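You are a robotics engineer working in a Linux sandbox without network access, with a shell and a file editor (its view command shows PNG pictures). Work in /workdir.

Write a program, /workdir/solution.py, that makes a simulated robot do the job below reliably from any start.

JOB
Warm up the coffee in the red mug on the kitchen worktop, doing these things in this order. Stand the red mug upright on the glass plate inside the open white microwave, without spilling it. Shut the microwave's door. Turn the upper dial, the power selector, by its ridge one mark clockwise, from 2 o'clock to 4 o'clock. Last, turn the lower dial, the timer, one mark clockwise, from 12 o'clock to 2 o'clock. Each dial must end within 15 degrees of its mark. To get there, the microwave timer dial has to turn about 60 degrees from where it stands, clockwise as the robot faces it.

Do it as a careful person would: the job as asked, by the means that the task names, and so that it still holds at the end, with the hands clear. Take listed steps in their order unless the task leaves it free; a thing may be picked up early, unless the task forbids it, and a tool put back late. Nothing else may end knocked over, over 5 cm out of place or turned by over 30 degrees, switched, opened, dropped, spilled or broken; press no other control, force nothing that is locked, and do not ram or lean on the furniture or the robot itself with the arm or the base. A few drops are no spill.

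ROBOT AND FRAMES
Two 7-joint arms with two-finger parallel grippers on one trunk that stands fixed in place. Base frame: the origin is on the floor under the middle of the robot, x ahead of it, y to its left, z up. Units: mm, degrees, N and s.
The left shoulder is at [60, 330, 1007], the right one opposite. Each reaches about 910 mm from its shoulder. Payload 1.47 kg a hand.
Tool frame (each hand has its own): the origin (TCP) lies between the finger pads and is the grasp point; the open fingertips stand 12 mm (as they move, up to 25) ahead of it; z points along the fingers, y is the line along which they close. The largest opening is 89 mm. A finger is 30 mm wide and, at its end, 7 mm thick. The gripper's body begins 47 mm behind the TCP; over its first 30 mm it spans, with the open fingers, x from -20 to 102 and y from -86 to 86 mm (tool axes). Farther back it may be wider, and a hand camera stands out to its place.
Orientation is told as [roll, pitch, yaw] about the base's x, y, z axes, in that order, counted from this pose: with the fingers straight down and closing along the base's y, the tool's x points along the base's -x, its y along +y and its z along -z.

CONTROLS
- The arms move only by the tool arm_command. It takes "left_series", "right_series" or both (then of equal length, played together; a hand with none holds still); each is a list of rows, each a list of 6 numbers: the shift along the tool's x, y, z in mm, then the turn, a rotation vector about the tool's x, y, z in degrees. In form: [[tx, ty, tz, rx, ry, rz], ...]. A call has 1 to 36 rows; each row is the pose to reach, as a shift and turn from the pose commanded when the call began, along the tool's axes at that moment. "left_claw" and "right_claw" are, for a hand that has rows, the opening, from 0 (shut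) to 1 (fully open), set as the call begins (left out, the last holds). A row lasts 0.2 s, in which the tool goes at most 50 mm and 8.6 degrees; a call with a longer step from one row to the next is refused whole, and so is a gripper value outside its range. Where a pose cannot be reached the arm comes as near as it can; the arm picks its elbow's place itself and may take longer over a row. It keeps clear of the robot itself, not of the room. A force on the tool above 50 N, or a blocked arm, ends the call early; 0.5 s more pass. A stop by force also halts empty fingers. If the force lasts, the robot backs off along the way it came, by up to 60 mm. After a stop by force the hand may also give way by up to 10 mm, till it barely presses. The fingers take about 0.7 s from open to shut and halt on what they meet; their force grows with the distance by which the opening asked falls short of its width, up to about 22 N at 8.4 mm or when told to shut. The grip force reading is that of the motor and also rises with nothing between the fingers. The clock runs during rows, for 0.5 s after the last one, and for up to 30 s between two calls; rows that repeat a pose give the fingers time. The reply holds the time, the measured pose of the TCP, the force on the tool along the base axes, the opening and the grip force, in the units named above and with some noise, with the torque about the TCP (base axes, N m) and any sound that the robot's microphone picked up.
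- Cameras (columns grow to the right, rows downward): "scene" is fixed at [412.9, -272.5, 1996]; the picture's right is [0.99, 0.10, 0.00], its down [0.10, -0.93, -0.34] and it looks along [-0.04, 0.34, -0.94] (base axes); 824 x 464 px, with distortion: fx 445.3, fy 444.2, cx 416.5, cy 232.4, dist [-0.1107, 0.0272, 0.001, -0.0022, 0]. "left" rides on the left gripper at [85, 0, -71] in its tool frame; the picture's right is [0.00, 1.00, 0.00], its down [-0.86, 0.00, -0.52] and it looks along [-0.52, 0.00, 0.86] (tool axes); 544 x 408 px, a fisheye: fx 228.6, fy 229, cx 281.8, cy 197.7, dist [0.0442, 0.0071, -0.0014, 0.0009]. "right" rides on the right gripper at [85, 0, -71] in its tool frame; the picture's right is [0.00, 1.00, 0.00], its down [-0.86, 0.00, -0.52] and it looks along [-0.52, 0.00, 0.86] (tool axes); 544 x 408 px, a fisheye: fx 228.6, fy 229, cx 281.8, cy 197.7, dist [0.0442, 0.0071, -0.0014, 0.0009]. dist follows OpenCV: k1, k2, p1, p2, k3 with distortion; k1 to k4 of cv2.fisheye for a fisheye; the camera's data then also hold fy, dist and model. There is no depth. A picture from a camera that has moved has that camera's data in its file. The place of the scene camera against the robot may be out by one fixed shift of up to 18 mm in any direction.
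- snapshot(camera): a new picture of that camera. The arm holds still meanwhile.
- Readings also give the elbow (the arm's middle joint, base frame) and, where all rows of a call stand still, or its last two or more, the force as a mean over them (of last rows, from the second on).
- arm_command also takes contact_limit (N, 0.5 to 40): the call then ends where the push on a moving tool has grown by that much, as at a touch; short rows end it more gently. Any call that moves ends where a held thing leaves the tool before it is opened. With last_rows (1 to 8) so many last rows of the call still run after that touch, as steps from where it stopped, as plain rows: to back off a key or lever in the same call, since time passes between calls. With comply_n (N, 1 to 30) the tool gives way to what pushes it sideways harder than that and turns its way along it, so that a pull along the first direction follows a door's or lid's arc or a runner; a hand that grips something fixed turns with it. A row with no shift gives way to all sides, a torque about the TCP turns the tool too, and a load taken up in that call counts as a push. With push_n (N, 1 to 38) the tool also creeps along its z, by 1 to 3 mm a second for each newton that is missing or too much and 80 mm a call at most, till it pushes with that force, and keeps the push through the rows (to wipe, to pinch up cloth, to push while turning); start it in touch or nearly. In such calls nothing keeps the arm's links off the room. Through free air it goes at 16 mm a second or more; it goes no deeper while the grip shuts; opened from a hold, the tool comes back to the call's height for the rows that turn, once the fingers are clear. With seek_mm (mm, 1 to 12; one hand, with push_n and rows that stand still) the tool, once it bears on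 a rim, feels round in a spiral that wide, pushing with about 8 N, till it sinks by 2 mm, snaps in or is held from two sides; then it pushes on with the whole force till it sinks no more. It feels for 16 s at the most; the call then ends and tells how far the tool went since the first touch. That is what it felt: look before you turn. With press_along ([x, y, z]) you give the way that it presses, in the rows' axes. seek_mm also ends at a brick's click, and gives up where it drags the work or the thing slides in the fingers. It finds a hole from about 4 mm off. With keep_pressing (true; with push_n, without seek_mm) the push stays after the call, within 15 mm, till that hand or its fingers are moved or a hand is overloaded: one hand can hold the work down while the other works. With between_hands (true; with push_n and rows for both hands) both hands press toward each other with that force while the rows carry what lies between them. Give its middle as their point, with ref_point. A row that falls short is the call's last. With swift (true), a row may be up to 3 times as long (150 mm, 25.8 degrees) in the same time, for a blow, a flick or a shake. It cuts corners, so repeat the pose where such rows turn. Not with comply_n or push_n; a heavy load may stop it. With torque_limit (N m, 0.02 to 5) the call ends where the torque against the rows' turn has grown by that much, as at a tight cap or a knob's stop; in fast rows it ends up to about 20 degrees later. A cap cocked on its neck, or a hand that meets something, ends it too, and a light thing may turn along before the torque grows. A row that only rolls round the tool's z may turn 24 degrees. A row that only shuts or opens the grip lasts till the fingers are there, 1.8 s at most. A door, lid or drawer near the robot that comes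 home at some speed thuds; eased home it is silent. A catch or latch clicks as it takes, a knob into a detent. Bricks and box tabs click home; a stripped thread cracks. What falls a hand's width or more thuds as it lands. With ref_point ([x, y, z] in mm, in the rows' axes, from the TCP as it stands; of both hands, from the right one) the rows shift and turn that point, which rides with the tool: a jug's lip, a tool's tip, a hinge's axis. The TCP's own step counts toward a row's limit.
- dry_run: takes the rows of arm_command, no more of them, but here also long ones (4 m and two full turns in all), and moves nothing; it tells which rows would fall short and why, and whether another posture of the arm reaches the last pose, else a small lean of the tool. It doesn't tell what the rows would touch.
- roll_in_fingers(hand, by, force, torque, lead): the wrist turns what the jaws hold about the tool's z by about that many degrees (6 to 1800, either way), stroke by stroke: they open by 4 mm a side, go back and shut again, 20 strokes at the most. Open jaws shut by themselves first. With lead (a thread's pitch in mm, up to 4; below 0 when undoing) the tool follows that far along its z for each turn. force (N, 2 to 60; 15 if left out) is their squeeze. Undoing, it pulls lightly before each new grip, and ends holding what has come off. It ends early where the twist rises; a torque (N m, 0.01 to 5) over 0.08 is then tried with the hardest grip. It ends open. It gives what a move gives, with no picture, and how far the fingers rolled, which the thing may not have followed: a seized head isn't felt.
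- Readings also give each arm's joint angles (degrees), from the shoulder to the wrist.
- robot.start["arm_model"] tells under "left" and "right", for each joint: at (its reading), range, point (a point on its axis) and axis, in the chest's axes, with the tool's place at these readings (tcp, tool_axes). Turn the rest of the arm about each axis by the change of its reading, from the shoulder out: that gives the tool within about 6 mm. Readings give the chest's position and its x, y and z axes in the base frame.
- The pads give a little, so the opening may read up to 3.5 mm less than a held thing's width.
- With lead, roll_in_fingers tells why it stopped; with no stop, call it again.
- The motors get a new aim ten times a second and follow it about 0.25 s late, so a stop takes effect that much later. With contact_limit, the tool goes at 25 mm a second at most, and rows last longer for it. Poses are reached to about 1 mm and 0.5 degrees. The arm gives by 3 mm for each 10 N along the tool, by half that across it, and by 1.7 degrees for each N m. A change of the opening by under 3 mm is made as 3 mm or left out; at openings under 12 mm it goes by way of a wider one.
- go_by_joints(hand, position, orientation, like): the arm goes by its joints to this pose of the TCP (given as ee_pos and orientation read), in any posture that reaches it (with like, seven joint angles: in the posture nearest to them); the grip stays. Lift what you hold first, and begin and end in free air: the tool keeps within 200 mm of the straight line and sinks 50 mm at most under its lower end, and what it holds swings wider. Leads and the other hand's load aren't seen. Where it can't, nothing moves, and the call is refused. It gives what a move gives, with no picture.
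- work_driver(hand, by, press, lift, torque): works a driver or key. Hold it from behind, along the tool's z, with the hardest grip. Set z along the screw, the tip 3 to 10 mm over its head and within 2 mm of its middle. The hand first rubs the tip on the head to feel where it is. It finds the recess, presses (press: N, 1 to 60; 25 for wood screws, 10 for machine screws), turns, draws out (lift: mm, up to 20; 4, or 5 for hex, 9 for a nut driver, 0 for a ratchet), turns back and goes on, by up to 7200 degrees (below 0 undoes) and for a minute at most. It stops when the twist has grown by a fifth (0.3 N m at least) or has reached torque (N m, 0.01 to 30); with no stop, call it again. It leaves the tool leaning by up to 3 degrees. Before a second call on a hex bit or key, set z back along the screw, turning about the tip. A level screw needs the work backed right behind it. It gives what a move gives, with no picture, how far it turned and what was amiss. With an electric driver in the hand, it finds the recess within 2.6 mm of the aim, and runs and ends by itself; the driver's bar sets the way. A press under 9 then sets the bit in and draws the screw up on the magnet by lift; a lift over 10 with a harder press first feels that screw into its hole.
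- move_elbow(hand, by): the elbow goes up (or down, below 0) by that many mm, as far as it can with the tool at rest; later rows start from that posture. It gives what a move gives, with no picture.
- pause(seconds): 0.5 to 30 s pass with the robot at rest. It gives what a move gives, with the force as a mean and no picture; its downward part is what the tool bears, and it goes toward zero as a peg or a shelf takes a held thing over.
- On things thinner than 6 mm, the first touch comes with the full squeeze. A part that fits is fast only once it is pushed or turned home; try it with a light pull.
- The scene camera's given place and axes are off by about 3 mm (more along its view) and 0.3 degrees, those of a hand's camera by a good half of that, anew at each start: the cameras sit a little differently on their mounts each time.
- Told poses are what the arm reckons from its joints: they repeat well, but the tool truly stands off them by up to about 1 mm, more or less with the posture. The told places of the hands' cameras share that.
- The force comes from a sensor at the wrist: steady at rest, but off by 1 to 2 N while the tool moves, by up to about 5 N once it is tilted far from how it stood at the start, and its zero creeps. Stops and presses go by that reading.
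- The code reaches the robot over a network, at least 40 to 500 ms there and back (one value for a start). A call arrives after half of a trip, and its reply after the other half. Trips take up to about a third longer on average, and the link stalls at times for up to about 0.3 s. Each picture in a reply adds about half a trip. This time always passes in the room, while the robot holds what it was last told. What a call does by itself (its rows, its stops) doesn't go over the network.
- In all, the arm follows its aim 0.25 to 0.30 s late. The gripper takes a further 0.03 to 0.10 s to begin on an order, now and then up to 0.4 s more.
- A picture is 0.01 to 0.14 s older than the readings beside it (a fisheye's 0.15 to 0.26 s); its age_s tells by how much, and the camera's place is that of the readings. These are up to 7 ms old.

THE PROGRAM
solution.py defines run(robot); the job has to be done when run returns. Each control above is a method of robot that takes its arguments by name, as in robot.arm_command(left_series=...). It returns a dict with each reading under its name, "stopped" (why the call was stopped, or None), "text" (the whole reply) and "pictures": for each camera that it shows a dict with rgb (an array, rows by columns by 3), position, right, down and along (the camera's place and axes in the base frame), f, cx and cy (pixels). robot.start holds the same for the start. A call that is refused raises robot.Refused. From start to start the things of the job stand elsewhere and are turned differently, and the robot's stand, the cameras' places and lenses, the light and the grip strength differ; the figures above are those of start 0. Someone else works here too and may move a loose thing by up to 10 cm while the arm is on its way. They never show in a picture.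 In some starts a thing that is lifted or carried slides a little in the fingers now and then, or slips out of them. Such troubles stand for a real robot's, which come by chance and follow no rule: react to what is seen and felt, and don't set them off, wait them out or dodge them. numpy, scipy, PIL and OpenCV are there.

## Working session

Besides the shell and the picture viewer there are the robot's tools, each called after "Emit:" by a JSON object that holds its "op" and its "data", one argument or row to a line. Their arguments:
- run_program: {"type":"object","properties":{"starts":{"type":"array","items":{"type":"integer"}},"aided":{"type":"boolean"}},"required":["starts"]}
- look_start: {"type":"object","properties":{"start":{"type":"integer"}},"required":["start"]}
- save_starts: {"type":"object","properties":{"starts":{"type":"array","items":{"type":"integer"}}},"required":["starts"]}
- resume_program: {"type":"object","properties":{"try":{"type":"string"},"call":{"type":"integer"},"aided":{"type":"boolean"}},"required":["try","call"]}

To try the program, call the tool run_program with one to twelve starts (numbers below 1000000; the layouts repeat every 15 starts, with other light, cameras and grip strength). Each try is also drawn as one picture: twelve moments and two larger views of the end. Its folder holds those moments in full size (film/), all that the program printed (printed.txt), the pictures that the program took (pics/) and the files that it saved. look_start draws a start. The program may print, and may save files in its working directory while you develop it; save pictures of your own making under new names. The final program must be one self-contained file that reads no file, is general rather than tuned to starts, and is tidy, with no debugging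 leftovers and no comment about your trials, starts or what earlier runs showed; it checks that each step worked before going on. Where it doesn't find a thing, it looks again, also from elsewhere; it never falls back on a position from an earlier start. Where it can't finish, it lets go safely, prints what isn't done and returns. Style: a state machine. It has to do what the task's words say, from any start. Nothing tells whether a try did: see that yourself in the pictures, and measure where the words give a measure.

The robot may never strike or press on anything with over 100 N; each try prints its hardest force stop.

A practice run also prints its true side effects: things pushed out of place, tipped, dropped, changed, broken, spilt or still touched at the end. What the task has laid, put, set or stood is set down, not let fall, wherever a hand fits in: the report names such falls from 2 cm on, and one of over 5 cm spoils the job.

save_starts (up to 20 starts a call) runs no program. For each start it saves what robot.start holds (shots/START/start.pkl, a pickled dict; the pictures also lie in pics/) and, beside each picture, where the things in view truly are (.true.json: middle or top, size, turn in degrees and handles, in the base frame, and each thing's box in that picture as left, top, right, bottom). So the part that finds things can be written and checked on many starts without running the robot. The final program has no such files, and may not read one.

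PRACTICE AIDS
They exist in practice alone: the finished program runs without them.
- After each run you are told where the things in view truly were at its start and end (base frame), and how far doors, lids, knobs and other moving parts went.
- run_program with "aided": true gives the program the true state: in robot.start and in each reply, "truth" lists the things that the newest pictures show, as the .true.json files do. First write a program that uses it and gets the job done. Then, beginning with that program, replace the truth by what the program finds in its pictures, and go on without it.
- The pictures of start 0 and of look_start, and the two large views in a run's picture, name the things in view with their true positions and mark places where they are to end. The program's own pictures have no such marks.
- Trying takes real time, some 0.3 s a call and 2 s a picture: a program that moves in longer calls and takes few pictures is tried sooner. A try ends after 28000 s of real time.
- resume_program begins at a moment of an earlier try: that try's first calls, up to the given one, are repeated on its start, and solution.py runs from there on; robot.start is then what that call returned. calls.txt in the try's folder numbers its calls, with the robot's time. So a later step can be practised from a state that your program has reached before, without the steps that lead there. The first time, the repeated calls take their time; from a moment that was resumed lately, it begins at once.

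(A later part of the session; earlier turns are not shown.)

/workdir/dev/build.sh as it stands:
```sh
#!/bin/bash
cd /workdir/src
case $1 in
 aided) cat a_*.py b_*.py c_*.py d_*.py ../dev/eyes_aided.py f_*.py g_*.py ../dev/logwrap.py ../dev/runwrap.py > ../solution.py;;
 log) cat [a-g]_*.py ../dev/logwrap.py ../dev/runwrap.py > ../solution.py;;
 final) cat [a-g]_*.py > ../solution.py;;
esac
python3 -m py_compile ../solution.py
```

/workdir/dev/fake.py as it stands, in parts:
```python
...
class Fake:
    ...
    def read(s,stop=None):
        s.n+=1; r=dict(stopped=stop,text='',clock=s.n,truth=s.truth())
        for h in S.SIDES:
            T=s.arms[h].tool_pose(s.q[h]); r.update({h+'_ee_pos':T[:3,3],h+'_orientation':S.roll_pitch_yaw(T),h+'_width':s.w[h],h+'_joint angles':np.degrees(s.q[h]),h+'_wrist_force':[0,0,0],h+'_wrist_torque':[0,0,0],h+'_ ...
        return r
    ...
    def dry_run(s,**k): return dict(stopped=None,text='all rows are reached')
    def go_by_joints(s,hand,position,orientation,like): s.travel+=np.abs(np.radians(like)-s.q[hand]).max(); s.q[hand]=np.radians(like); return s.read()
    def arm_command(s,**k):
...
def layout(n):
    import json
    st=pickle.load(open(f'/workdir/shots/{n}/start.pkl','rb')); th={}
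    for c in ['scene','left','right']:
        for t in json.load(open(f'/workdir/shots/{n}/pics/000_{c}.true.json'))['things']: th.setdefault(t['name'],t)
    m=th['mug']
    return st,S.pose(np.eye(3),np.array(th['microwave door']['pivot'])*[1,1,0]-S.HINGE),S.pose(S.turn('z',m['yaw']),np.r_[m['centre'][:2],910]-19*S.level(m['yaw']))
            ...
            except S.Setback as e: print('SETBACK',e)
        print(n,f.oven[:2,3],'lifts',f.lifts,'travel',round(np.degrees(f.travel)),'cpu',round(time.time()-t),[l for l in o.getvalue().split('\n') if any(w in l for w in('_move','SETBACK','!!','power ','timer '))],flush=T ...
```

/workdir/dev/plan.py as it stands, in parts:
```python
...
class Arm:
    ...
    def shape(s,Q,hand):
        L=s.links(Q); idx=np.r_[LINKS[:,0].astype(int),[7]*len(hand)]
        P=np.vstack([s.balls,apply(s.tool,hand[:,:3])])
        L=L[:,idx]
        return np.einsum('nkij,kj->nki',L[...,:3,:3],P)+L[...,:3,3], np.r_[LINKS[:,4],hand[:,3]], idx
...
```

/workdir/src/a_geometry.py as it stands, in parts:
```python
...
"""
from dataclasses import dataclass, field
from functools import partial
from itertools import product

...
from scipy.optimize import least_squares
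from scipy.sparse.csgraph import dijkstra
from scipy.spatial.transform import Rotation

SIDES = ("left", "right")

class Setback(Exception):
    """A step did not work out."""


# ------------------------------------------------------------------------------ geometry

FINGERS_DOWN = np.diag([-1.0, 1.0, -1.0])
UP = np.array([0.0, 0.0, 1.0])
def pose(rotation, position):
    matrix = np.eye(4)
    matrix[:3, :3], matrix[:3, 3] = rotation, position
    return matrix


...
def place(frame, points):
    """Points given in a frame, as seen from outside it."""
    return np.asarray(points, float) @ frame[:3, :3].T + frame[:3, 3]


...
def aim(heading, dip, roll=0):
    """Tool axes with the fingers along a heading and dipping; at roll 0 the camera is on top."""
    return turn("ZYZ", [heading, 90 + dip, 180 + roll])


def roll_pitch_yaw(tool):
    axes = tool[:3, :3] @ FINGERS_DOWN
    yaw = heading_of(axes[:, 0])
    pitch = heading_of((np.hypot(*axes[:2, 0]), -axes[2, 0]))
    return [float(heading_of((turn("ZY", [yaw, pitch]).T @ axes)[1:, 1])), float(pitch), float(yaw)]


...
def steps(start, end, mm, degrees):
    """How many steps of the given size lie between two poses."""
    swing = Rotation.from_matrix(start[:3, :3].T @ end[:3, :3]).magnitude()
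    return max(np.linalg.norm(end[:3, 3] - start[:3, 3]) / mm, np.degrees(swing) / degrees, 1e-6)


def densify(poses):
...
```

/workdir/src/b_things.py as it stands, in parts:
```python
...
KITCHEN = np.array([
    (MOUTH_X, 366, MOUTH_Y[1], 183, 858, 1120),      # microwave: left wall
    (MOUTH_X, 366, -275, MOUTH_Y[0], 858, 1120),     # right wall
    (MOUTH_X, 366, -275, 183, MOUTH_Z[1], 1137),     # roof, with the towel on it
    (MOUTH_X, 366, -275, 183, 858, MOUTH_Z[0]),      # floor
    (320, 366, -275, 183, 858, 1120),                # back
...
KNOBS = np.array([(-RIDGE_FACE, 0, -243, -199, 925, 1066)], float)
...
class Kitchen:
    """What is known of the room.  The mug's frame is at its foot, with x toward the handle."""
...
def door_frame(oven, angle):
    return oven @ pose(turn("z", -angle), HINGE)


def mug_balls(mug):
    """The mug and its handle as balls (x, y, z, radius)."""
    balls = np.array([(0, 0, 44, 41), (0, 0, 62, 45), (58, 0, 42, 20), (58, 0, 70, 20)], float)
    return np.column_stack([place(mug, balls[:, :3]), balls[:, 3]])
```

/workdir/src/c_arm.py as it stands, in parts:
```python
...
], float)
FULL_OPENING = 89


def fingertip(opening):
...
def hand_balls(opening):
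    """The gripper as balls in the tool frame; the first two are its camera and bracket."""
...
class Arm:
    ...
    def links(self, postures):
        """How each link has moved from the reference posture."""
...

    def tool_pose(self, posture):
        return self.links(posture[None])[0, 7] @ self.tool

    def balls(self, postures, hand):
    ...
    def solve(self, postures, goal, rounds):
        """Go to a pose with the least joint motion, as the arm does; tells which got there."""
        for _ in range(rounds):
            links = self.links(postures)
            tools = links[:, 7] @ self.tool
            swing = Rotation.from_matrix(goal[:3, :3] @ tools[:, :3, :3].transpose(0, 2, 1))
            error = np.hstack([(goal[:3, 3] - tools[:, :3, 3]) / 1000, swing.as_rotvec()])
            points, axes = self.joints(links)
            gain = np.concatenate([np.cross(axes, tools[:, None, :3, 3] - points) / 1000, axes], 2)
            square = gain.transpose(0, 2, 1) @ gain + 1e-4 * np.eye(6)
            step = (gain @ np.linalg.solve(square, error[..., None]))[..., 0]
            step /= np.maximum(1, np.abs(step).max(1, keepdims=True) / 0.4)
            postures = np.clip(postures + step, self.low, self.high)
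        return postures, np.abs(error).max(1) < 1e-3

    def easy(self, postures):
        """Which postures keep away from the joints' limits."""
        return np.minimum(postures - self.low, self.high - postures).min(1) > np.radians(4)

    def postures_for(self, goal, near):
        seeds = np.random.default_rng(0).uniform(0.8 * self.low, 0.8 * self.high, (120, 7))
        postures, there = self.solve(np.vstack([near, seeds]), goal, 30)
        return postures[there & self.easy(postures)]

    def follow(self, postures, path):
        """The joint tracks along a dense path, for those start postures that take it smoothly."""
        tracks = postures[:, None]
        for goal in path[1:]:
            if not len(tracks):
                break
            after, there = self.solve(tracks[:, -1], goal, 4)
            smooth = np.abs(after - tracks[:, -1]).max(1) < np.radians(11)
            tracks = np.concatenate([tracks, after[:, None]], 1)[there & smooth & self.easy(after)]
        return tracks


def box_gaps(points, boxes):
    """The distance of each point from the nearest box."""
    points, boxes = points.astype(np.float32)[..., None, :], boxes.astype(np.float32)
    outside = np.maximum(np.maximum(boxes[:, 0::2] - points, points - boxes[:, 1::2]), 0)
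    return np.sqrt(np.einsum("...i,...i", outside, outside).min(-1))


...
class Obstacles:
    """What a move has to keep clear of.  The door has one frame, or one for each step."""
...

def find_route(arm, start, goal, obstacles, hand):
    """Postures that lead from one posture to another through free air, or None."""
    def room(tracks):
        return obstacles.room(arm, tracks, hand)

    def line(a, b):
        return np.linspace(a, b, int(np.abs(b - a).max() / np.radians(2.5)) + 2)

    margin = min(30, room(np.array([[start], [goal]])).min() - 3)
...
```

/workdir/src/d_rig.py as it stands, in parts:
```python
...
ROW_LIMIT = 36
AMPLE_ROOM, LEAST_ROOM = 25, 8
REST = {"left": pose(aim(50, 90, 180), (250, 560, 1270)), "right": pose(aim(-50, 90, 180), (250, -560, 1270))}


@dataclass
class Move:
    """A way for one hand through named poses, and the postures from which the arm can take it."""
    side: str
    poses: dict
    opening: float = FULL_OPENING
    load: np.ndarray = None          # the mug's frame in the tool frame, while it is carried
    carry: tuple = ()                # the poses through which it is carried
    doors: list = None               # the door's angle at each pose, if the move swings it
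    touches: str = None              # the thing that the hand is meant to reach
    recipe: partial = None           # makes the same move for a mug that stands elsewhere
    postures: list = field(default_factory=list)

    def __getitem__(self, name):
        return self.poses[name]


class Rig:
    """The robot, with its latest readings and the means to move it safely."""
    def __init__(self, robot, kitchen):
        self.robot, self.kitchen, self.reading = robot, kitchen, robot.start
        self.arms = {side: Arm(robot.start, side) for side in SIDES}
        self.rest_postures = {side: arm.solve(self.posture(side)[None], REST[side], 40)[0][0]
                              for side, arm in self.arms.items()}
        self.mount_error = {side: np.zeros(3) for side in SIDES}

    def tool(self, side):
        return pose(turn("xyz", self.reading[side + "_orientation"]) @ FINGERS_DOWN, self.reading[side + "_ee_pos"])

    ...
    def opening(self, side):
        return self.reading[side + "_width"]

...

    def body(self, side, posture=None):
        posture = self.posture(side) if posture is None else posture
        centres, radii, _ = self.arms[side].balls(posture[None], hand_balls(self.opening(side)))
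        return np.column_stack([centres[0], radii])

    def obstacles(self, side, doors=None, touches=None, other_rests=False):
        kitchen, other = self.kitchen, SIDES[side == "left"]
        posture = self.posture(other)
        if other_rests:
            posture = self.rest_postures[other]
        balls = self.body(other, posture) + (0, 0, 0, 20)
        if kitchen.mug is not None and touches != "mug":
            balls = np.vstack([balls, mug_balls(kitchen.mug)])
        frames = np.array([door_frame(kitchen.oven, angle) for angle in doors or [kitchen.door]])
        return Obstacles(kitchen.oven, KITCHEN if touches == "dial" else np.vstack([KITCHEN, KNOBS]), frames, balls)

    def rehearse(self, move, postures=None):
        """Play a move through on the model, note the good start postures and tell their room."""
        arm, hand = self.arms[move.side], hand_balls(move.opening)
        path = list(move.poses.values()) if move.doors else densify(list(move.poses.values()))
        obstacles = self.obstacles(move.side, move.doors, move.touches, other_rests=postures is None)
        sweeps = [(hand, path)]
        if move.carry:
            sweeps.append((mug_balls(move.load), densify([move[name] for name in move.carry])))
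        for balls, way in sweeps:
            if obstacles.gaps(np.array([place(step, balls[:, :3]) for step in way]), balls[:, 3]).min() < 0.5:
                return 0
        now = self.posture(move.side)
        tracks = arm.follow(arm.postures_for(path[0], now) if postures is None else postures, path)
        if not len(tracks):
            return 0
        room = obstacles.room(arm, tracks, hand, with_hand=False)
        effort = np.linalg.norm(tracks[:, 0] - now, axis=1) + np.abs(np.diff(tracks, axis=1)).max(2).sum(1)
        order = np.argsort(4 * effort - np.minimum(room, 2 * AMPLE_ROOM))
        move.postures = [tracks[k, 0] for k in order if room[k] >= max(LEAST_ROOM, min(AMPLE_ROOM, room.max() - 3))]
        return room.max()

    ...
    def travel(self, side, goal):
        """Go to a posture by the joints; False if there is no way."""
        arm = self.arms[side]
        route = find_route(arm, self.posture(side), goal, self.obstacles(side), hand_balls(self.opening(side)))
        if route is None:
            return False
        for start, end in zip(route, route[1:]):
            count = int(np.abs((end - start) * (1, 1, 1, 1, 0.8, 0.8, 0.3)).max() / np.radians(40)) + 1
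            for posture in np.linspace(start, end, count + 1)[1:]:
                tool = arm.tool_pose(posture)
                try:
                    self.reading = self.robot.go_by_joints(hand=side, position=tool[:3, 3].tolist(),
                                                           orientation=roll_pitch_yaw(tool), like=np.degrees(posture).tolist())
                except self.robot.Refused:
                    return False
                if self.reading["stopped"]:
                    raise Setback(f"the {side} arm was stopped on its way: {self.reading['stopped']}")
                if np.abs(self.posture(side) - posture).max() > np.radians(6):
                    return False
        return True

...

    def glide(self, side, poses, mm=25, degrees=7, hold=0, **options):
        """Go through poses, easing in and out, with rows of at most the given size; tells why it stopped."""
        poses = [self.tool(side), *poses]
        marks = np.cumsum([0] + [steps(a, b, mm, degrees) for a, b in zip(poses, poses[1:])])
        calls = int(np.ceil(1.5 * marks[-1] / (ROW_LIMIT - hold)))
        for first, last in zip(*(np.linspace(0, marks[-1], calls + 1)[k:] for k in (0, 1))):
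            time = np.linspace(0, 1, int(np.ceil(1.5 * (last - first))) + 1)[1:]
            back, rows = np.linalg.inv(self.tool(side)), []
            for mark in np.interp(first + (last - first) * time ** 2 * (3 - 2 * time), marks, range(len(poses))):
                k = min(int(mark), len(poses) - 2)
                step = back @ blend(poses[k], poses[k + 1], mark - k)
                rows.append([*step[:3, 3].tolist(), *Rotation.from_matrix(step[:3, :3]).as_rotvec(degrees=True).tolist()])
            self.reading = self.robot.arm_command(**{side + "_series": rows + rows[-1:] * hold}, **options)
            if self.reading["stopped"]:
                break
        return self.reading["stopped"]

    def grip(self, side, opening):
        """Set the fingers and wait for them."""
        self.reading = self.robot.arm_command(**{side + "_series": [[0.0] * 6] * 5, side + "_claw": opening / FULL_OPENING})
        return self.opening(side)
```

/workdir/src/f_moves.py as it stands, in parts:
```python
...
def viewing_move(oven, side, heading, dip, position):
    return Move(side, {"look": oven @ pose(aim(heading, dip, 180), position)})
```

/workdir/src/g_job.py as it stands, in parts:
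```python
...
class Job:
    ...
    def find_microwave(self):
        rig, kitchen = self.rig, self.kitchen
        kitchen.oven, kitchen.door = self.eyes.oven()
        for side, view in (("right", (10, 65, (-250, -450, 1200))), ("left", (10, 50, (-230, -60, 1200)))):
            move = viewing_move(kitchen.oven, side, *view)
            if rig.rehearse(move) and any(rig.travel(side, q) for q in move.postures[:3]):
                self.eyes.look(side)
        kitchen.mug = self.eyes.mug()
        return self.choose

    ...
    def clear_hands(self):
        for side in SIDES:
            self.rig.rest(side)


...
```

View /workdir/pics/s3.png

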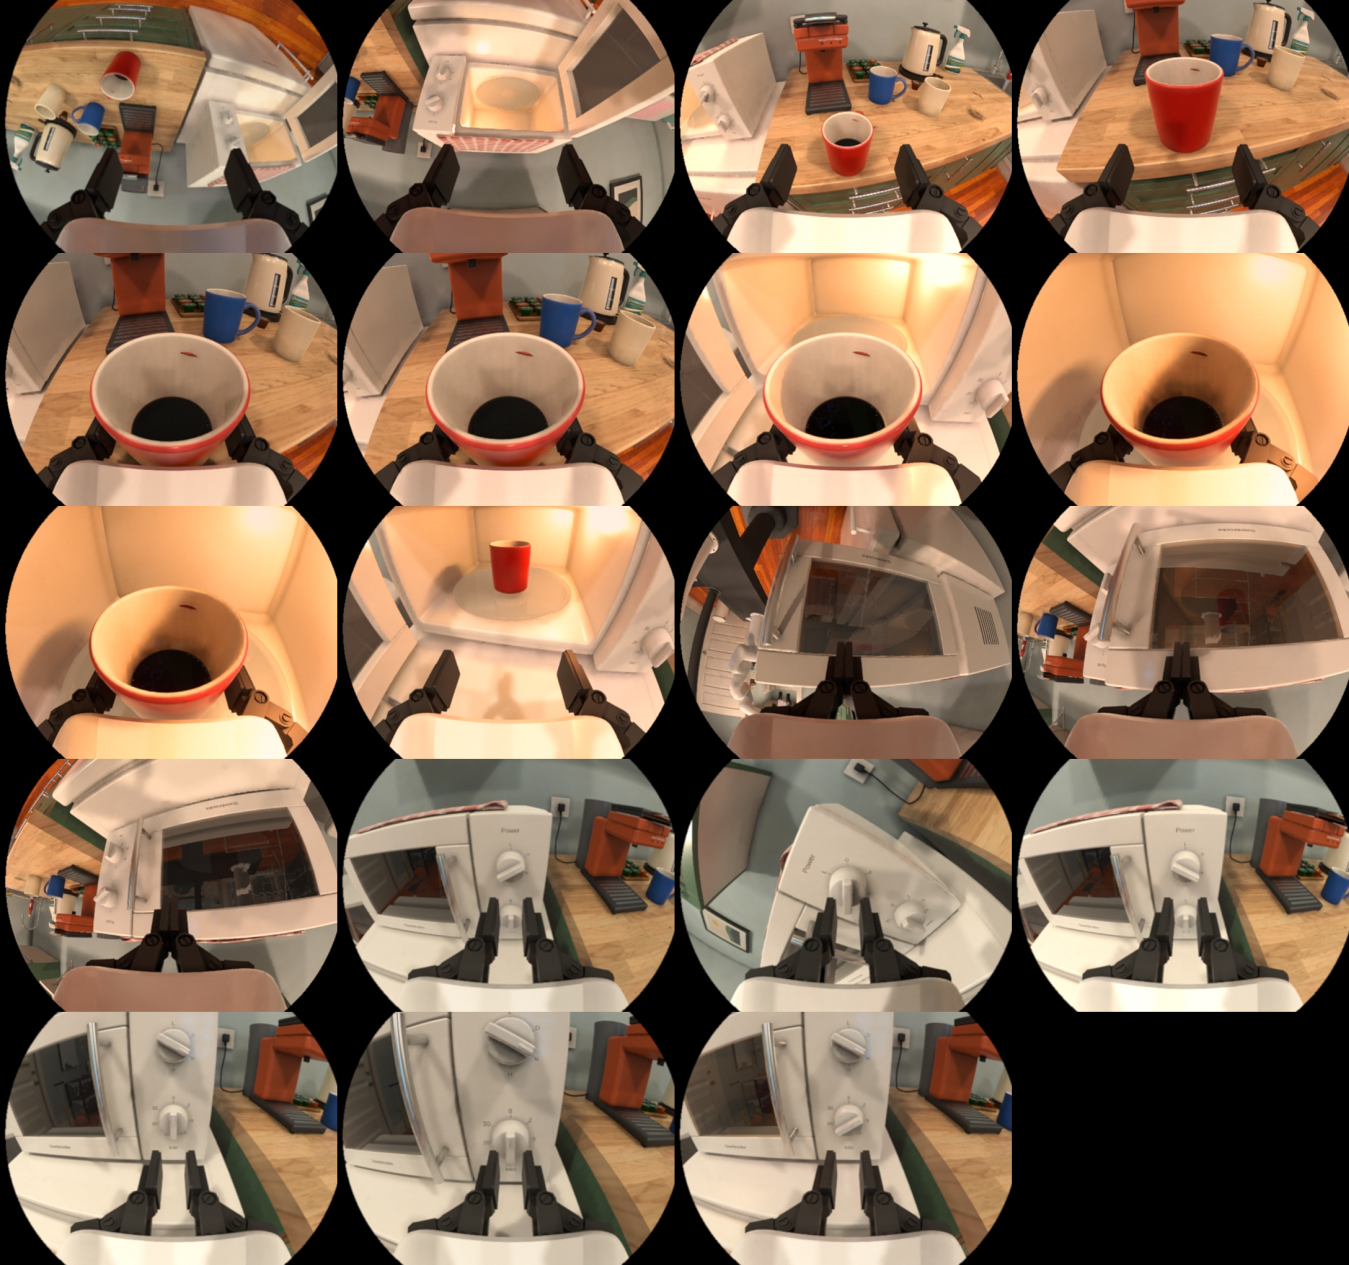

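```bash
cd /workdir && cp -r src /tmp/src_v1 && python3 - <<'E'
import re
p='src/c_arm.py'; s=open(p).read()
s=s.replace('''    def tool_pose(self, posture):
        return self.links(posture[None])[0, 7] @ self.tool
''','''    def tool_poses(self, postures):
        return (self.links(postures.reshape(-1, 7))[:, 7] @ self.tool).reshape(*postures.shape[:-1], 4, 4)
''')
s=s.replace('''            swing = Rotation.from_matrix(goal[:3, :3] @ tools[:, :3, :3].transpose(0, 2, 1))
            error = np.hstack([(goal[:3, 3] - tools[:, :3, 3]) / 1000, swing.as_rotvec()])
''','''            swing = Rotation.from_matrix(goal[..., :3, :3] @ tools[:, :3, :3].transpose(0, 2, 1))
            error = np.hstack([(goal[..., :3, 3] - tools[:, :3, 3]) / 1000, swing.as_rotvec()])
''')
s=s.replace('''        return np.minimum(postures - self.low, self.high - postures).min(1) > np.radians(4)''','''        return np.minimum(postures - self.low, self.high - postures).min(-1) > np.radians(4)''')
a=s.index('    def follow(self'); b=s.index('def box_gaps')
s=s[:a]+'''    def follow(self, postures, paths):
        """The joint tracks along a dense path (or one for each posture), where they run smoothly."""
        tracks = postures[:, None]
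        paths = np.broadcast_to(paths, (len(postures), *np.shape(paths)[-3:]))
        while len(tracks) and tracks.shape[1] < paths.shape[1]:
            after, there = self.solve(tracks[:, -1], paths[:, tracks.shape[1]], 4)
            good = there & self.easy(after) & (np.abs(after - tracks[:, -1]).max(1) < np.radians(11))
            tracks, paths = np.concatenate([tracks, after[:, None]], 1)[good], paths[good]
        return tracks


'''+s[b:]
a=s.index('def find_route')
s=s[:a]+'''def find_ways(arm, start, goals, obstacles, hand, by_joints):
    """Joint tracks through free air from a posture to the tool pose of the goals, the best first.

    Curves are tried at random.  Unless the arm goes by its joints, only the tool follows the
    curve, and the track is what the arm makes of it.
    """
    def room(tracks):
        return np.concatenate([[]] + [obstacles.room(arm, tracks[k:k + 30], hand) for k in range(0, len(tracks), 30)])

    margin = min(TRAVEL_ROOM, room(start[None, None])[0] - 3, room(goals[:, None]).max() - 3)
    rng = np.random.default_rng(0)
    for spread, count in ((0.15, 30), (0.4, 150), (0.7, 300), (1.0, 500)):
        ends = goals[rng.integers(min(len(goals), count // 5), size=count), None]
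        share = np.linspace(0, 1, 20 + int(12 * np.abs(ends - start).max() + 20 * spread))[:, None]
        first, second = rng.normal(0, spread, (2, count, 1, 7)) * rng.random((count, 1, 1))
        tracks = start + share * (ends - start) + first * np.sin(np.pi * share) + second * np.sin(2 * np.pi * share) / 2
        tracks = tracks[arm.easy(tracks[:, 1:]).all(1)]
        tracks = tracks[room(tracks[:, ::4]) >= margin]
        if len(tracks) and not by_joints:
            tracks = arm.follow(np.tile(start, (len(tracks), 1)), arm.tool_poses(tracks))
        gaps = room(tracks)
        effort = np.linalg.norm(np.diff(tracks, axis=1) * (2, 2, 1.5, 1.5, 1, 1, 0.5), axis=2).sum(1)
        yield from [tracks[k] for k in np.argsort(10 * effort - np.minimum(gaps, 50)) if gaps[k] >= margin][:6]


'''
s=s.replace("FULL_OPENING = 89\n","FULL_OPENING = 89\nTRAVEL_ROOM, AMPLE_ROOM, LEAST_ROOM = 30, 25, 8\n")
open(p,'w').write(s)
p='src/a_geometry.py'; s=open(p).read()
s=s.replace("from scipy.sparse.csgraph import dijkstra\n",""); open(p,'w').write(s)
p='src/d_rig.py'; s=open(p).read()
s=s.replace("AMPLE_ROOM, LEAST_ROOM = 25, 8\n","")
s=s.replace("move.postures = [tracks[k, 0] for k in order if room[k] >= max(LEAST_ROOM, min(AMPLE_ROOM, room.max() - 3))]\n        return room.max()",
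"move.postures = tracks[order[room[order] >= min(AMPLE_ROOM, room.max() - 3)], 0]\n        return room.max()")
s=s.replace('''    postures: list = field(default_factory=list)
''','''    postures: np.ndarray = None
''')
a=s.index('    def rehearse'); b=s.index('    def glide')
s=s[:a]+'''    def rehearse(self, move, posture=None):
        """Play a move through on the model and tell its room; with no posture given, note the good ones."""
        arm, hand = self.arms[move.side], hand_balls(move.opening)
        path = list(move.poses.values()) if move.doors else densify(list(move.poses.values()))
        obstacles = self.obstacles(move.side, move.doors, move.touches, other_rests=posture is None)
        sweeps = [(hand, path)]
        if move.carry:
            sweeps.append((mug_balls(move.load), densify([move[name] for name in move.carry])))
        for balls, way in sweeps:
            if obstacles.gaps(np.array([place(step, balls[:, :3]) for step in way]), balls[:, 3]).min() < 0.5:
                return 0
        now = self.posture(move.side)
        postures = arm.postures_for(path[0], now) if posture is None else arm.solve(posture[None], path[0], 8)[0]
        tracks = arm.follow(postures, path)
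        if not len(tracks):
            return 0
        room = obstacles.room(arm, tracks, hand, with_hand=False)
        if posture is None:
            effort = np.linalg.norm(tracks[:, 0] - now, axis=1) + np.abs(np.diff(tracks, axis=1)).max(2).sum(1)
            order = np.argsort(4 * effort - np.minimum(room, 2 * AMPLE_ROOM))
            move.postures = tracks[order[room[order] >= min(AMPLE_ROOM, room.max() - 3)], 0]
        return room.max()

    def feasible(self, moves, least=LEAST_ROOM):
        """The moves that can be done: those with ample room in their order, then the rest."""
        tight = []
        for move in moves:
            move.room = self.rehearse(move)
            if move.room >= AMPLE_ROOM:
                yield move
            elif move.room >= least:
                tight.append(move)
        yield from sorted(tight, key=lambda move: -move.room)

    def begin(self, moves):
        """Bring a hand to the start of the first move that can be done; None if there is none."""
        passed_over = []
        for move in islice(self.feasible(moves), 6):
            if self.travel(move, by_joints=False):
                return move
            passed_over.append(move)
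        return next((move for move in passed_over if self.travel(move, by_joints=True)), None)

    def rest(self, side):
        """Take an arm out of the other's way."""
        move = Move(side, {"rest": REST[side]}, self.opening(side), room=LEAST_ROOM, postures=self.rest_postures[side])
        if not (self.rests(side) or self.travel(move, by_joints=False) or self.travel(move, by_joints=True)):
            raise Setback(f"the {side} arm finds no way to its place of rest")

    def rests(self, side):
        return steps(self.tool(side), REST[side], 20, 10) < 1

    def travel(self, move, by_joints):
        """Go through free air to where a move begins, in a posture fit for it; False if there is no way."""
        side, other = move.side, SIDES[move.side == "left"]
        for _ in range(5):
            hand = np.vstack([hand_balls(self.opening(side)), hand_balls(move.opening)[6:]])
            ways = find_ways(self.arms[side], self.posture(side), move.postures,
                             self.obstacles(side, other_rests="rest" not in move.poses), hand, by_joints)
            least = max(LEAST_ROOM, min(AMPLE_ROOM, move.room) - 5)
            way = next((way for way in ways if self.rehearse(move, way[-1]) >= least), None)
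            if way is None:
                return False
            if "rest" not in move.poses and not self.rests(other):
                self.rest(other)
                continue
            if abs(self.opening(side) - move.opening) > 3:
                self.grip(side, move.opening)
            if self.take(side, way, by_joints) and self.rehearse(move, self.posture(side)) >= LEAST_ROOM:
                return True
        return False

    def take(self, side, way, by_joints):
        """Go along a joint track piece by piece; False once the arm strays from it."""
        length = np.abs(np.diff(way, axis=0) * (1, 1, 1, 1, 0.8, 0.8, 0.3)).max(1).sum()
        for piece in np.array_split(way[1:], int(length / np.radians(25 if by_joints else 40)) + 1):
            tools = self.arms[side].tool_poses(piece)
            if by_joints:
                try:
                    self.reading = self.robot.go_by_joints(hand=side, position=tools[-1, :3, 3].tolist(),
                                                           orientation=roll_pitch_yaw(tools[-1]),
                                                           like=np.degrees(piece[-1]).tolist())
                except self.robot.Refused:
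                    return False
            else:
                self.glide(side, tools, mm=35)
            if self.reading["stopped"]:
                raise Setback(f"the {side} arm was stopped on its way: {self.reading['stopped']}")
            if np.abs(self.posture(side) - piece[-1]).max() > np.radians(8):
                return False
        return True

'''+s[b:]
s=s.replace('''        self.rest_postures = {side: arm.solve(self.posture(side)[None], REST[side], 40)[0][0]
''','''        self.rest_postures = {side: arm.solve(self.posture(side)[None], REST[side], 40)[0]
''')
s=s.replace('''        posture = self.posture(other)
        if other_rests:
            posture = self.rest_postures[other]
''','''        posture = self.rest_postures[other][0] if other_rests and not self.rests(other) else self.posture(other)
''')
s=s.replace("other_rests=posture is None)","other_rests=\"rest\" not in move.poses)")
s=s.replace("    postures: np.ndarray = None\n","    postures: np.ndarray = None\n    room: float = 0\n")
open(p,'w').write(s)
p='src/a_geometry.py'; s=open(p).read()
s=s.replace("from itertools import product","from itertools import islice, product").replace("dataclass, field","dataclass"); open(p,'w').write(s)
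p='src/g_job.py'; s=open(p).read()
s=s.replace('''            move = viewing_move(kitchen.oven, side, *view)
            if rig.rehearse(move) and any(rig.travel(side, q) for q in move.postures[:3]):
''','''            if rig.begin([viewing_move(kitchen.oven, side, *view)]):
''')
s=s.replace('''        for side in SIDES:
            self.rig.rest(side)
''','''        pass
''')
open(p,'w').write(s)
p='dev/fake.py'; s=open(p).read()
s=s.replace(".tool_pose(",".tool_poses(").replace("s.travel+=np.abs(np.radians(like)-s.q[hand]).max();","s.travel+=np.abs(np.radians(like)-s.q[hand]).max(); print('BYJ',s.tag,hand);")
s=s.replace("'timer '))],flush","'timer '))],sorted({l for l in o.getvalue().split('\\n') if 'BYJ' in l}),'calls',f.n,flush")
open(p,'w').write(s)
E
dev/build.sh aided; cd dev; export OMP_NUM_THREADS=1 OPENBLAS_NUM_THREADS=1; (python3 fake.py 0 1 2 3 4 5 6 7 > /tmp/a.txt 2>&1 & python3 fake.py 8 9 10 11 12 13 14 > /tmp/b.txt 2>&1; wait); cat /tmp/a.txt /tmp/b.txt | cut -c1-400
```

```text
0 [654. 227.] lifts 2 travel 0 cpu 14 ["readying_move ['right', 180, 0]", "loading_move ['left', 10, 10, 165]", 'power right False 6.000000000000455', 'timer right False 6.000000000000455'] [] calls 121
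1 [554. -23.] lifts 2 travel 0 cpu 24 ["readying_move ['right', 0, 0]", "loading_move ['right', -48, -8, 165]", 'power right False 6.000000000033879', 'timer left False 6.0'] [] calls 136
2 [654. 227.] lifts 2 travel 0 cpu 29 ["readying_move ['right', 180, 0]", "loading_move ['left', 10, 10, 165]", 'power right False 6.0', 'timer right False 6.000000000000455'] [] calls 119
3 [754. 227.] lifts 1 travel 0 cpu 11 ["loading_move ['left', -10, 10, 165]", 'power right False 6.000000000000227', 'timer right False 6.0'] [] calls 91
4 [704. 277.] lifts 2 travel 0 cpu 30 ["readying_move ['right', 180, 0]", "loading_move ['left', 10, 10, 165]", 'power right False 6.000000000004093', 'timer right False 6.00000000000432'] [] calls 122
5 [554. 227.] lifts 1 travel 0 cpu 11 ["loading_move ['left', -30, 10, 165]", 'power right False 6.000000000025693', 'timer right False 6.000000000026148'] [] calls 94
6 [754. 227.] lifts 2 travel 0 cpu 65 ["readying_move ['right', 180, 0]", "loading_move ['left', -30, 10, 165]", 'power right False 6.000000000002956', 'timer right False 6.0000000000027285'] [] calls 122
7 [654. 227.] lifts 2 travel 0 cpu 33 ["readying_move ['right', 180, 0]", "loading_move ['left', 10, 10, 165]", 'power right False 6.000000000003411', 'timer right False 6.000000000003638'] [] calls 118
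8 [654. 227.] lifts 2 travel 0 cpu 32 ["readying_move ['right', 180, 0]", "loading_move ['left', 10, 10, 165]", 'power right False 6.000000000010004', 'timer right False 6.000000000010687'] [] calls 120
9 [554. -23.] lifts 2 travel 89 cpu 24 ["readying_move ['right', 0, 0]", "loading_move ['right', -68, -8, 165]", 'power right False 6.000000000000227', 'BYJ set_timer right', 'BYJ set_timer right', 'BYJ set_timer right', 'BYJ set_timer right', 'timer right False 6.0'] ['BYJ set_timer right'] calls 134
10 [554. 227.] lifts 1 travel 0 cpu 13 ["loading_move ['left', -50, 10, 165]", 'power right False 6.000000000000227', 'timer right False 6.000000000000227'] [] calls 94
11 [754. 227.] lifts 0 travel 0 cpu 1 ['SETBACK the right arm finds no way to its place of rest'] [] calls 5
12 [754. 227.] lifts 0 travel 0 cpu 1 ['SETBACK the right arm finds no way to its place of rest'] [] calls 4
13 [704. 277.] lifts 0 travel 0 cpu 1 ['SETBACK the right arm finds no way to its place of rest'] [] calls 5
14 [704. -23.] lifts 2 travel 0 cpu 32 ["readying_move ['right', 0, 0]", "loading_move ['right', 15, 15, 165]", 'power right False 6.000000000011823', 'timer right False 6.000000000011369'] [] calls 125
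```

```bash
cd /workdir/dev; export OMP_NUM_THREADS=1 OPENBLAS_NUM_THREADS=1; cat > /tmp/t.py <<'E'
import sys; sys.path.insert(0,'/workdir/dev')
from fake import *
for n in range(15):
    f=Fake(*layout(n)); k=S.Kitchen(f.oven,90); r=S.Rig(f,k)
    for h in S.SIDES:
        q=r.rest_postures[h]; print(n,h,np.round(np.degrees(r.posture(h))),np.round(np.degrees(q[0])),r.obstacles(h).room(r.arms[h],q[None],S.hand_balls(89)).round(),r.obstacles(h).room(r.arms[h],r.posture(h)[None,None],S.hand_balls(89)).round())
E
python3 /tmp/t.py
```

```text
0 left [  58.  -26.  -20.   95.   -9.  110. -144.] [  44.  -43.  -39.   81.  -33.  129. -139.] [122.] [97.]
0 right [  36.   -8.    3.   91.    0.   97. -142.] [  23.  -33.  -37.   83.  -23.  122. -152.] [125.] [97.]
1 left [  39.   -5.   13.   86.    1.   99. -128.] [  27.  -35.  -38.   83.  -25.  123. -150.] [125.] [108.]
1 right [  79.  -46.  -31.   93.  -27.  126. -140.] [  60.  -51.  -35.   79.  -42.  138. -128.] [80.] [130.]
2 left [  67.  -37.  -24.  107.  -15.  107. -138.] [  53.  -48.  -37.   81.  -38.  134. -133.] [100.] [124.]
2 right [  55.  -16.  -17.   95.   -4.  100. -142.] [  43.  -42.  -39.   82.  -33.  129. -140.] [122.] [161.]
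3 left [  59.  -26.  -21.   99.  -10.  106. -142.] [  45.  -44.  -38.   81.  -34.  130. -138.] [120.] [102.]
3 right [  37.   -9.   -1.   83.   -0.  105. -144.] [  25.  -34.  -38.   83.  -24.  122. -151.] [125.] [102.]
4 left [  43.  -36.  -13.  104.   -8.  110. -150.] [  34.  -38.  -39.   83.  -28.  125. -146.] [124.] [149.]
4 right [  38.   -8.    6.   72.    1.  117. -136.] [  26.  -35.  -38.   83.  -25.  123. -150.] [125.] [140.]
5 left [  63.  -27.  -23.   88.  -11.  117. -143.] [  49.  -46.  -38.   81.  -36.  132. -135.] [110.] [116.]
5 right [  38.  -12.    5.   78.    1.  114. -136.] [  29.  -36.  -38.   83.  -26.  124. -149.] [125.] [116.]
6 left [  67.  -27.  -26.   97.  -12.  107. -139.] [  52.  -47.  -37.   81.  -38.  133. -133.] [103.] [86.]
6 right [  38.  -10.    5.   76.    1.  114. -136.] [  29.  -36.  -38.   83.  -26.  123. -149.] [125.] [86.]
7 left [  67.  -30.  -25.   96.  -13.  111. -139.] [  52.  -47.  -37.   81.  -38.  134. -133.] [102.] [140.]
7 right [  43.  -17.   -0.   82.   -0.  115. -138.] [  33.  -38.  -39.   83.  -28.  125. -146.] [124.] [140.]
8 left [  68.  -20.  -27.   86.  -10.  112. -141.] [  54.  -48.  -37.   80.  -39.  134. -132.] [98.] [49.]
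8 right [  36.   -6.   10.   69.    1.  116. -134.] [  23.  -33.  -37.   83.  -23.  122. -152.] [125.] [49.]
9 left [  41.  -12.    8.   99.    2.   93. -132.] [  31.  -36.  -38.   83.  -27.  124. -148.] [124.] [63.]
9 right [-76. -26.  34.  81.  17. 120. 144.] [-92. -24.  25.  85.  11. 117. 166.] [126.] [139.]
10 left [  61.  -30.  -22.  106.  -11.  103. -141.] [  47.  -44.  -38.   81.  -35.  131. -137.] [116.] [89.]
10 right [  37.   -8.    1.   88.    0.  100. -142.] [  25.  -34.  -38.   83.  -24.  122. -151.] [125.] [89.]
11 left [  57.  -36.  -20.  111.  -12.  103. -142.] [  45.  -43.  -39.   81.  -34.  130. -139.] [121.] [141.]
11 right [-37. -13.   1. 100.   0.  93. 145.] [-64. -21.   8.  85.   3. 116. 175.] [127.] [205.]
12 left [  78.  -35.  -30.  100.  -18.  110. -134.] [  60.  -51.  -35.   79.  -42.  138. -127.] [80.] [164.]
12 right [-54. -13.  15.  99.   3.  93. 141.] [-65. -21.   9.  85.   4. 116. 175.] [127.] [207.]
13 left [  51.  -25.  -16.   94.   -7.  111. -146.] [  38.  -40.  -39.   82.  -30.  127. -143.] [123.] [158.]
13 right [-33.  -3.   2.  70.   0. 113. 150.] [-63. -21.   8.  85.   3. 116. 175.] [127.] [151.]
14 left [  32.   -7.    6.   88.    1.   99. -142.] [  18.  -32.  -36.   84.  -21.  121. -155.] [126.] [61.]
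14 right [  74.  -32.  -27.   94.  -16.  115. -137.] [  58.  -50.  -36.   80.  -41.  136. -129.] [87.] [122.]
```

```bash
cd /workdir && python3 - <<'E'
p='src/d_rig.py'; s=open(p).read()
a=s.index('REST = '); b=s.index('@dataclass')
s=s[:a]+'''REST = {"left": np.array([250, 560, 1270]), "right": np.array([250, -560, 1270])}


'''+s[b:]
s=s.replace('''        self.rest_postures = {side: arm.solve(self.posture(side)[None], REST[side], 40)[0]
                              for side, arm in self.arms.items()}
''','')
a=s.index('    def body'); b=s.index('    def rehearse')
s=s[:a]+'''    def body(self, side):
        centres, radii, _ = self.arms[side].balls(self.posture(side)[None], hand_balls(self.opening(side)))
        return np.column_stack([centres[0], radii])

    def rests(self, side):
        return np.linalg.norm(self.tool(side)[:3, 3] - REST[side]) < 20

    def waits_for_other(self, move):
        """Whether the other arm has yet to make room for a move."""
        return "rest" not in move.poses and not self.rests(other(move.side))

    def obstacles(self, move, on_the_way=False):
        kitchen = self.kitchen
        doors, touches = (None, None) if on_the_way else (move.doors, move.touches)
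        balls = self.body(other(move.side))[:3 if self.waits_for_other(move) else None] + (0, 0, 0, 20)
        if kitchen.mug is not None and touches != "mug":
            balls = np.vstack([balls, mug_balls(kitchen.mug)])
        frames = np.array([door_frame(kitchen.oven, angle) for angle in doors or [kitchen.door]])
        return Obstacles(kitchen.oven, KITCHEN if touches == "dial" else np.vstack([KITCHEN, KNOBS]), frames, balls)

'''+s[b:]
s=s.replace('''self.obstacles(move.side, move.doors, move.touches, other_rests="rest" not in move.poses)''','self.obstacles(move)')
a=s.index('    def rest(self'); b=s.index('    def take')
s=s[:a]+'''    def rest(self, side):
        """Take an arm out of the other's way."""
        moves = (Move(side, {"rest": pose(aim(np.sign(REST[side][1]) * heading, 90, 180), REST[side])})
                 for heading in (50, 10, 90))
        if not self.rests(side) and not self.begin(moves):
            raise Setback(f"the {side} arm finds no way to its place of rest")

    def travel(self, move, by_joints):
        """Go through free air to where a move begins, in a posture fit for it; False if there is no way."""
        side = move.side
        for _ in range(6):
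            hand = np.vstack([hand_balls(self.opening(side)), hand_balls(move.opening)[6:]])
            ways = find_ways(self.arms[side], self.posture(side), move.postures,
                             self.obstacles(move, on_the_way=True), hand, by_joints)
            least = max(LEAST_ROOM, min(AMPLE_ROOM, move.room) - 5)
            way = next((way for way in ways if self.rehearse(move, way[-1]) >= least), None)
            if way is None:
                return False
            if self.waits_for_other(move):
                self.rest(other(side))
                continue
            if abs(self.opening(side) - move.opening) > 3:
                self.grip(side, move.opening)
            if self.take(side, way, by_joints) and self.rehearse(move, self.posture(side)) >= LEAST_ROOM:
                return True
        return False

'''+s[b:]
open(p,'w').write(s)
p='src/a_geometry.py'; s=open(p).read()
s=s.replace('''class Setback(Exception):
    """A step did not work out."""
''','''class Setback(Exception):
    """A step did not work out."""


def other(side):
    return SIDES[side == "left"]
''')
open(p,'w').write(s)
E
dev/build.sh aided; cd dev; export OMP_NUM_THREADS=1 OPENBLAS_NUM_THREADS=1; (python3 fake.py 0 1 2 3 4 5 6 7 > /tmp/a.txt 2>&1 & python3 fake.py 8 9 10 11 12 13 14 > /tmp/b.txt 2>&1; wait); cat /tmp/a.txt /tmp/b.txt | sed -e 's/False [0-9.]*//g' | cut -c1-300
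```

```text
0 [654. 227.] lifts 2 travel 0 cpu 15 ["readying_move ['right', 180, 0]", "loading_move ['left', 10, 10, 165]", 'power right ', 'timer right '] [] calls 121
1 [554. -23.] lifts 2 travel 67 cpu 22 ["readying_move ['right', 0, 0]", "loading_move ['right', -48, -8, 165]", 'power right ', 'BYJ set_timer right', 'BYJ set_timer right', 'BYJ set_timer right', 'timer right '] ['BYJ set_timer right'] calls 131
2 [654. 227.] lifts 2 travel 0 cpu 22 ["readying_move ['right', 180, 0]", "loading_move ['left', 10, 10, 165]", 'power right ', 'timer right '] [] calls 121
3 [754. 227.] lifts 1 travel 0 cpu 29 ["loading_move ['left', -10, 10, 165]", 'power right ', 'timer right '] [] calls 97
4 [704. 277.] lifts 2 travel 0 cpu 25 ["readying_move ['right', 180, 0]", "loading_move ['left', 10, 10, 165]", 'power right ', 'timer right '] [] calls 122
5 [554. 227.] lifts 1 travel 0 cpu 12 ["loading_move ['left', -30, 10, 165]", 'power right ', 'timer right '] [] calls 96
6 [754. 227.] lifts 2 travel 0 cpu 62 ["readying_move ['right', 180, 0]", "loading_move ['left', 10, 10, 135]", 'power right ', 'timer right '] [] calls 123
7 [654. 227.] lifts 2 travel 0 cpu 24 ["readying_move ['right', 180, 0]", "loading_move ['left', 10, 10, 165]", 'power right ', 'timer right '] [] calls 120
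8 [654. 227.] lifts 2 travel 0 cpu 25 ["readying_move ['right', 180, 0]", "loading_move ['left', 10, 10, 165]", 'power right ', 'timer right '] [] calls 120
9 [554. -23.] lifts 2 travel 90 cpu 23 ["readying_move ['right', 0, 0]", "loading_move ['right', -68, -8, 165]", 'power right ', 'BYJ set_timer right', 'BYJ set_timer right', 'BYJ set_timer right', 'BYJ set_timer right', 'timer right '] ['BYJ set_timer right'] calls 134
10 [554. 227.] lifts 1 travel 0 cpu 17 ["loading_move ['left', -50, 10, 165]", 'power right ', 'timer left '] [] calls 104
11 [754. 227.] lifts 1 travel 0 cpu 24 ["loading_move ['left', 10, 10, 135]", 'power right ', 'timer right '] [] calls 92
12 [754. 227.] lifts 1 travel 197 cpu 21 ["loading_move ['left', -63, -3, 165]", 'power right ', 'timer right '] ['BYJ load_mug left'] calls 98
13 [704. 277.] lifts 1 travel 0 cpu 14 ["loading_move ['left', 10, 10, 165]", 'power right ', 'timer right '] [] calls 93
14 [704. -23.] lifts 2 travel 0 cpu 22 ["readying_move ['right', 0, 0]", "loading_move ['right', 15, 15, 165]", 'power right ', 'timer right '] [] calls 124
```

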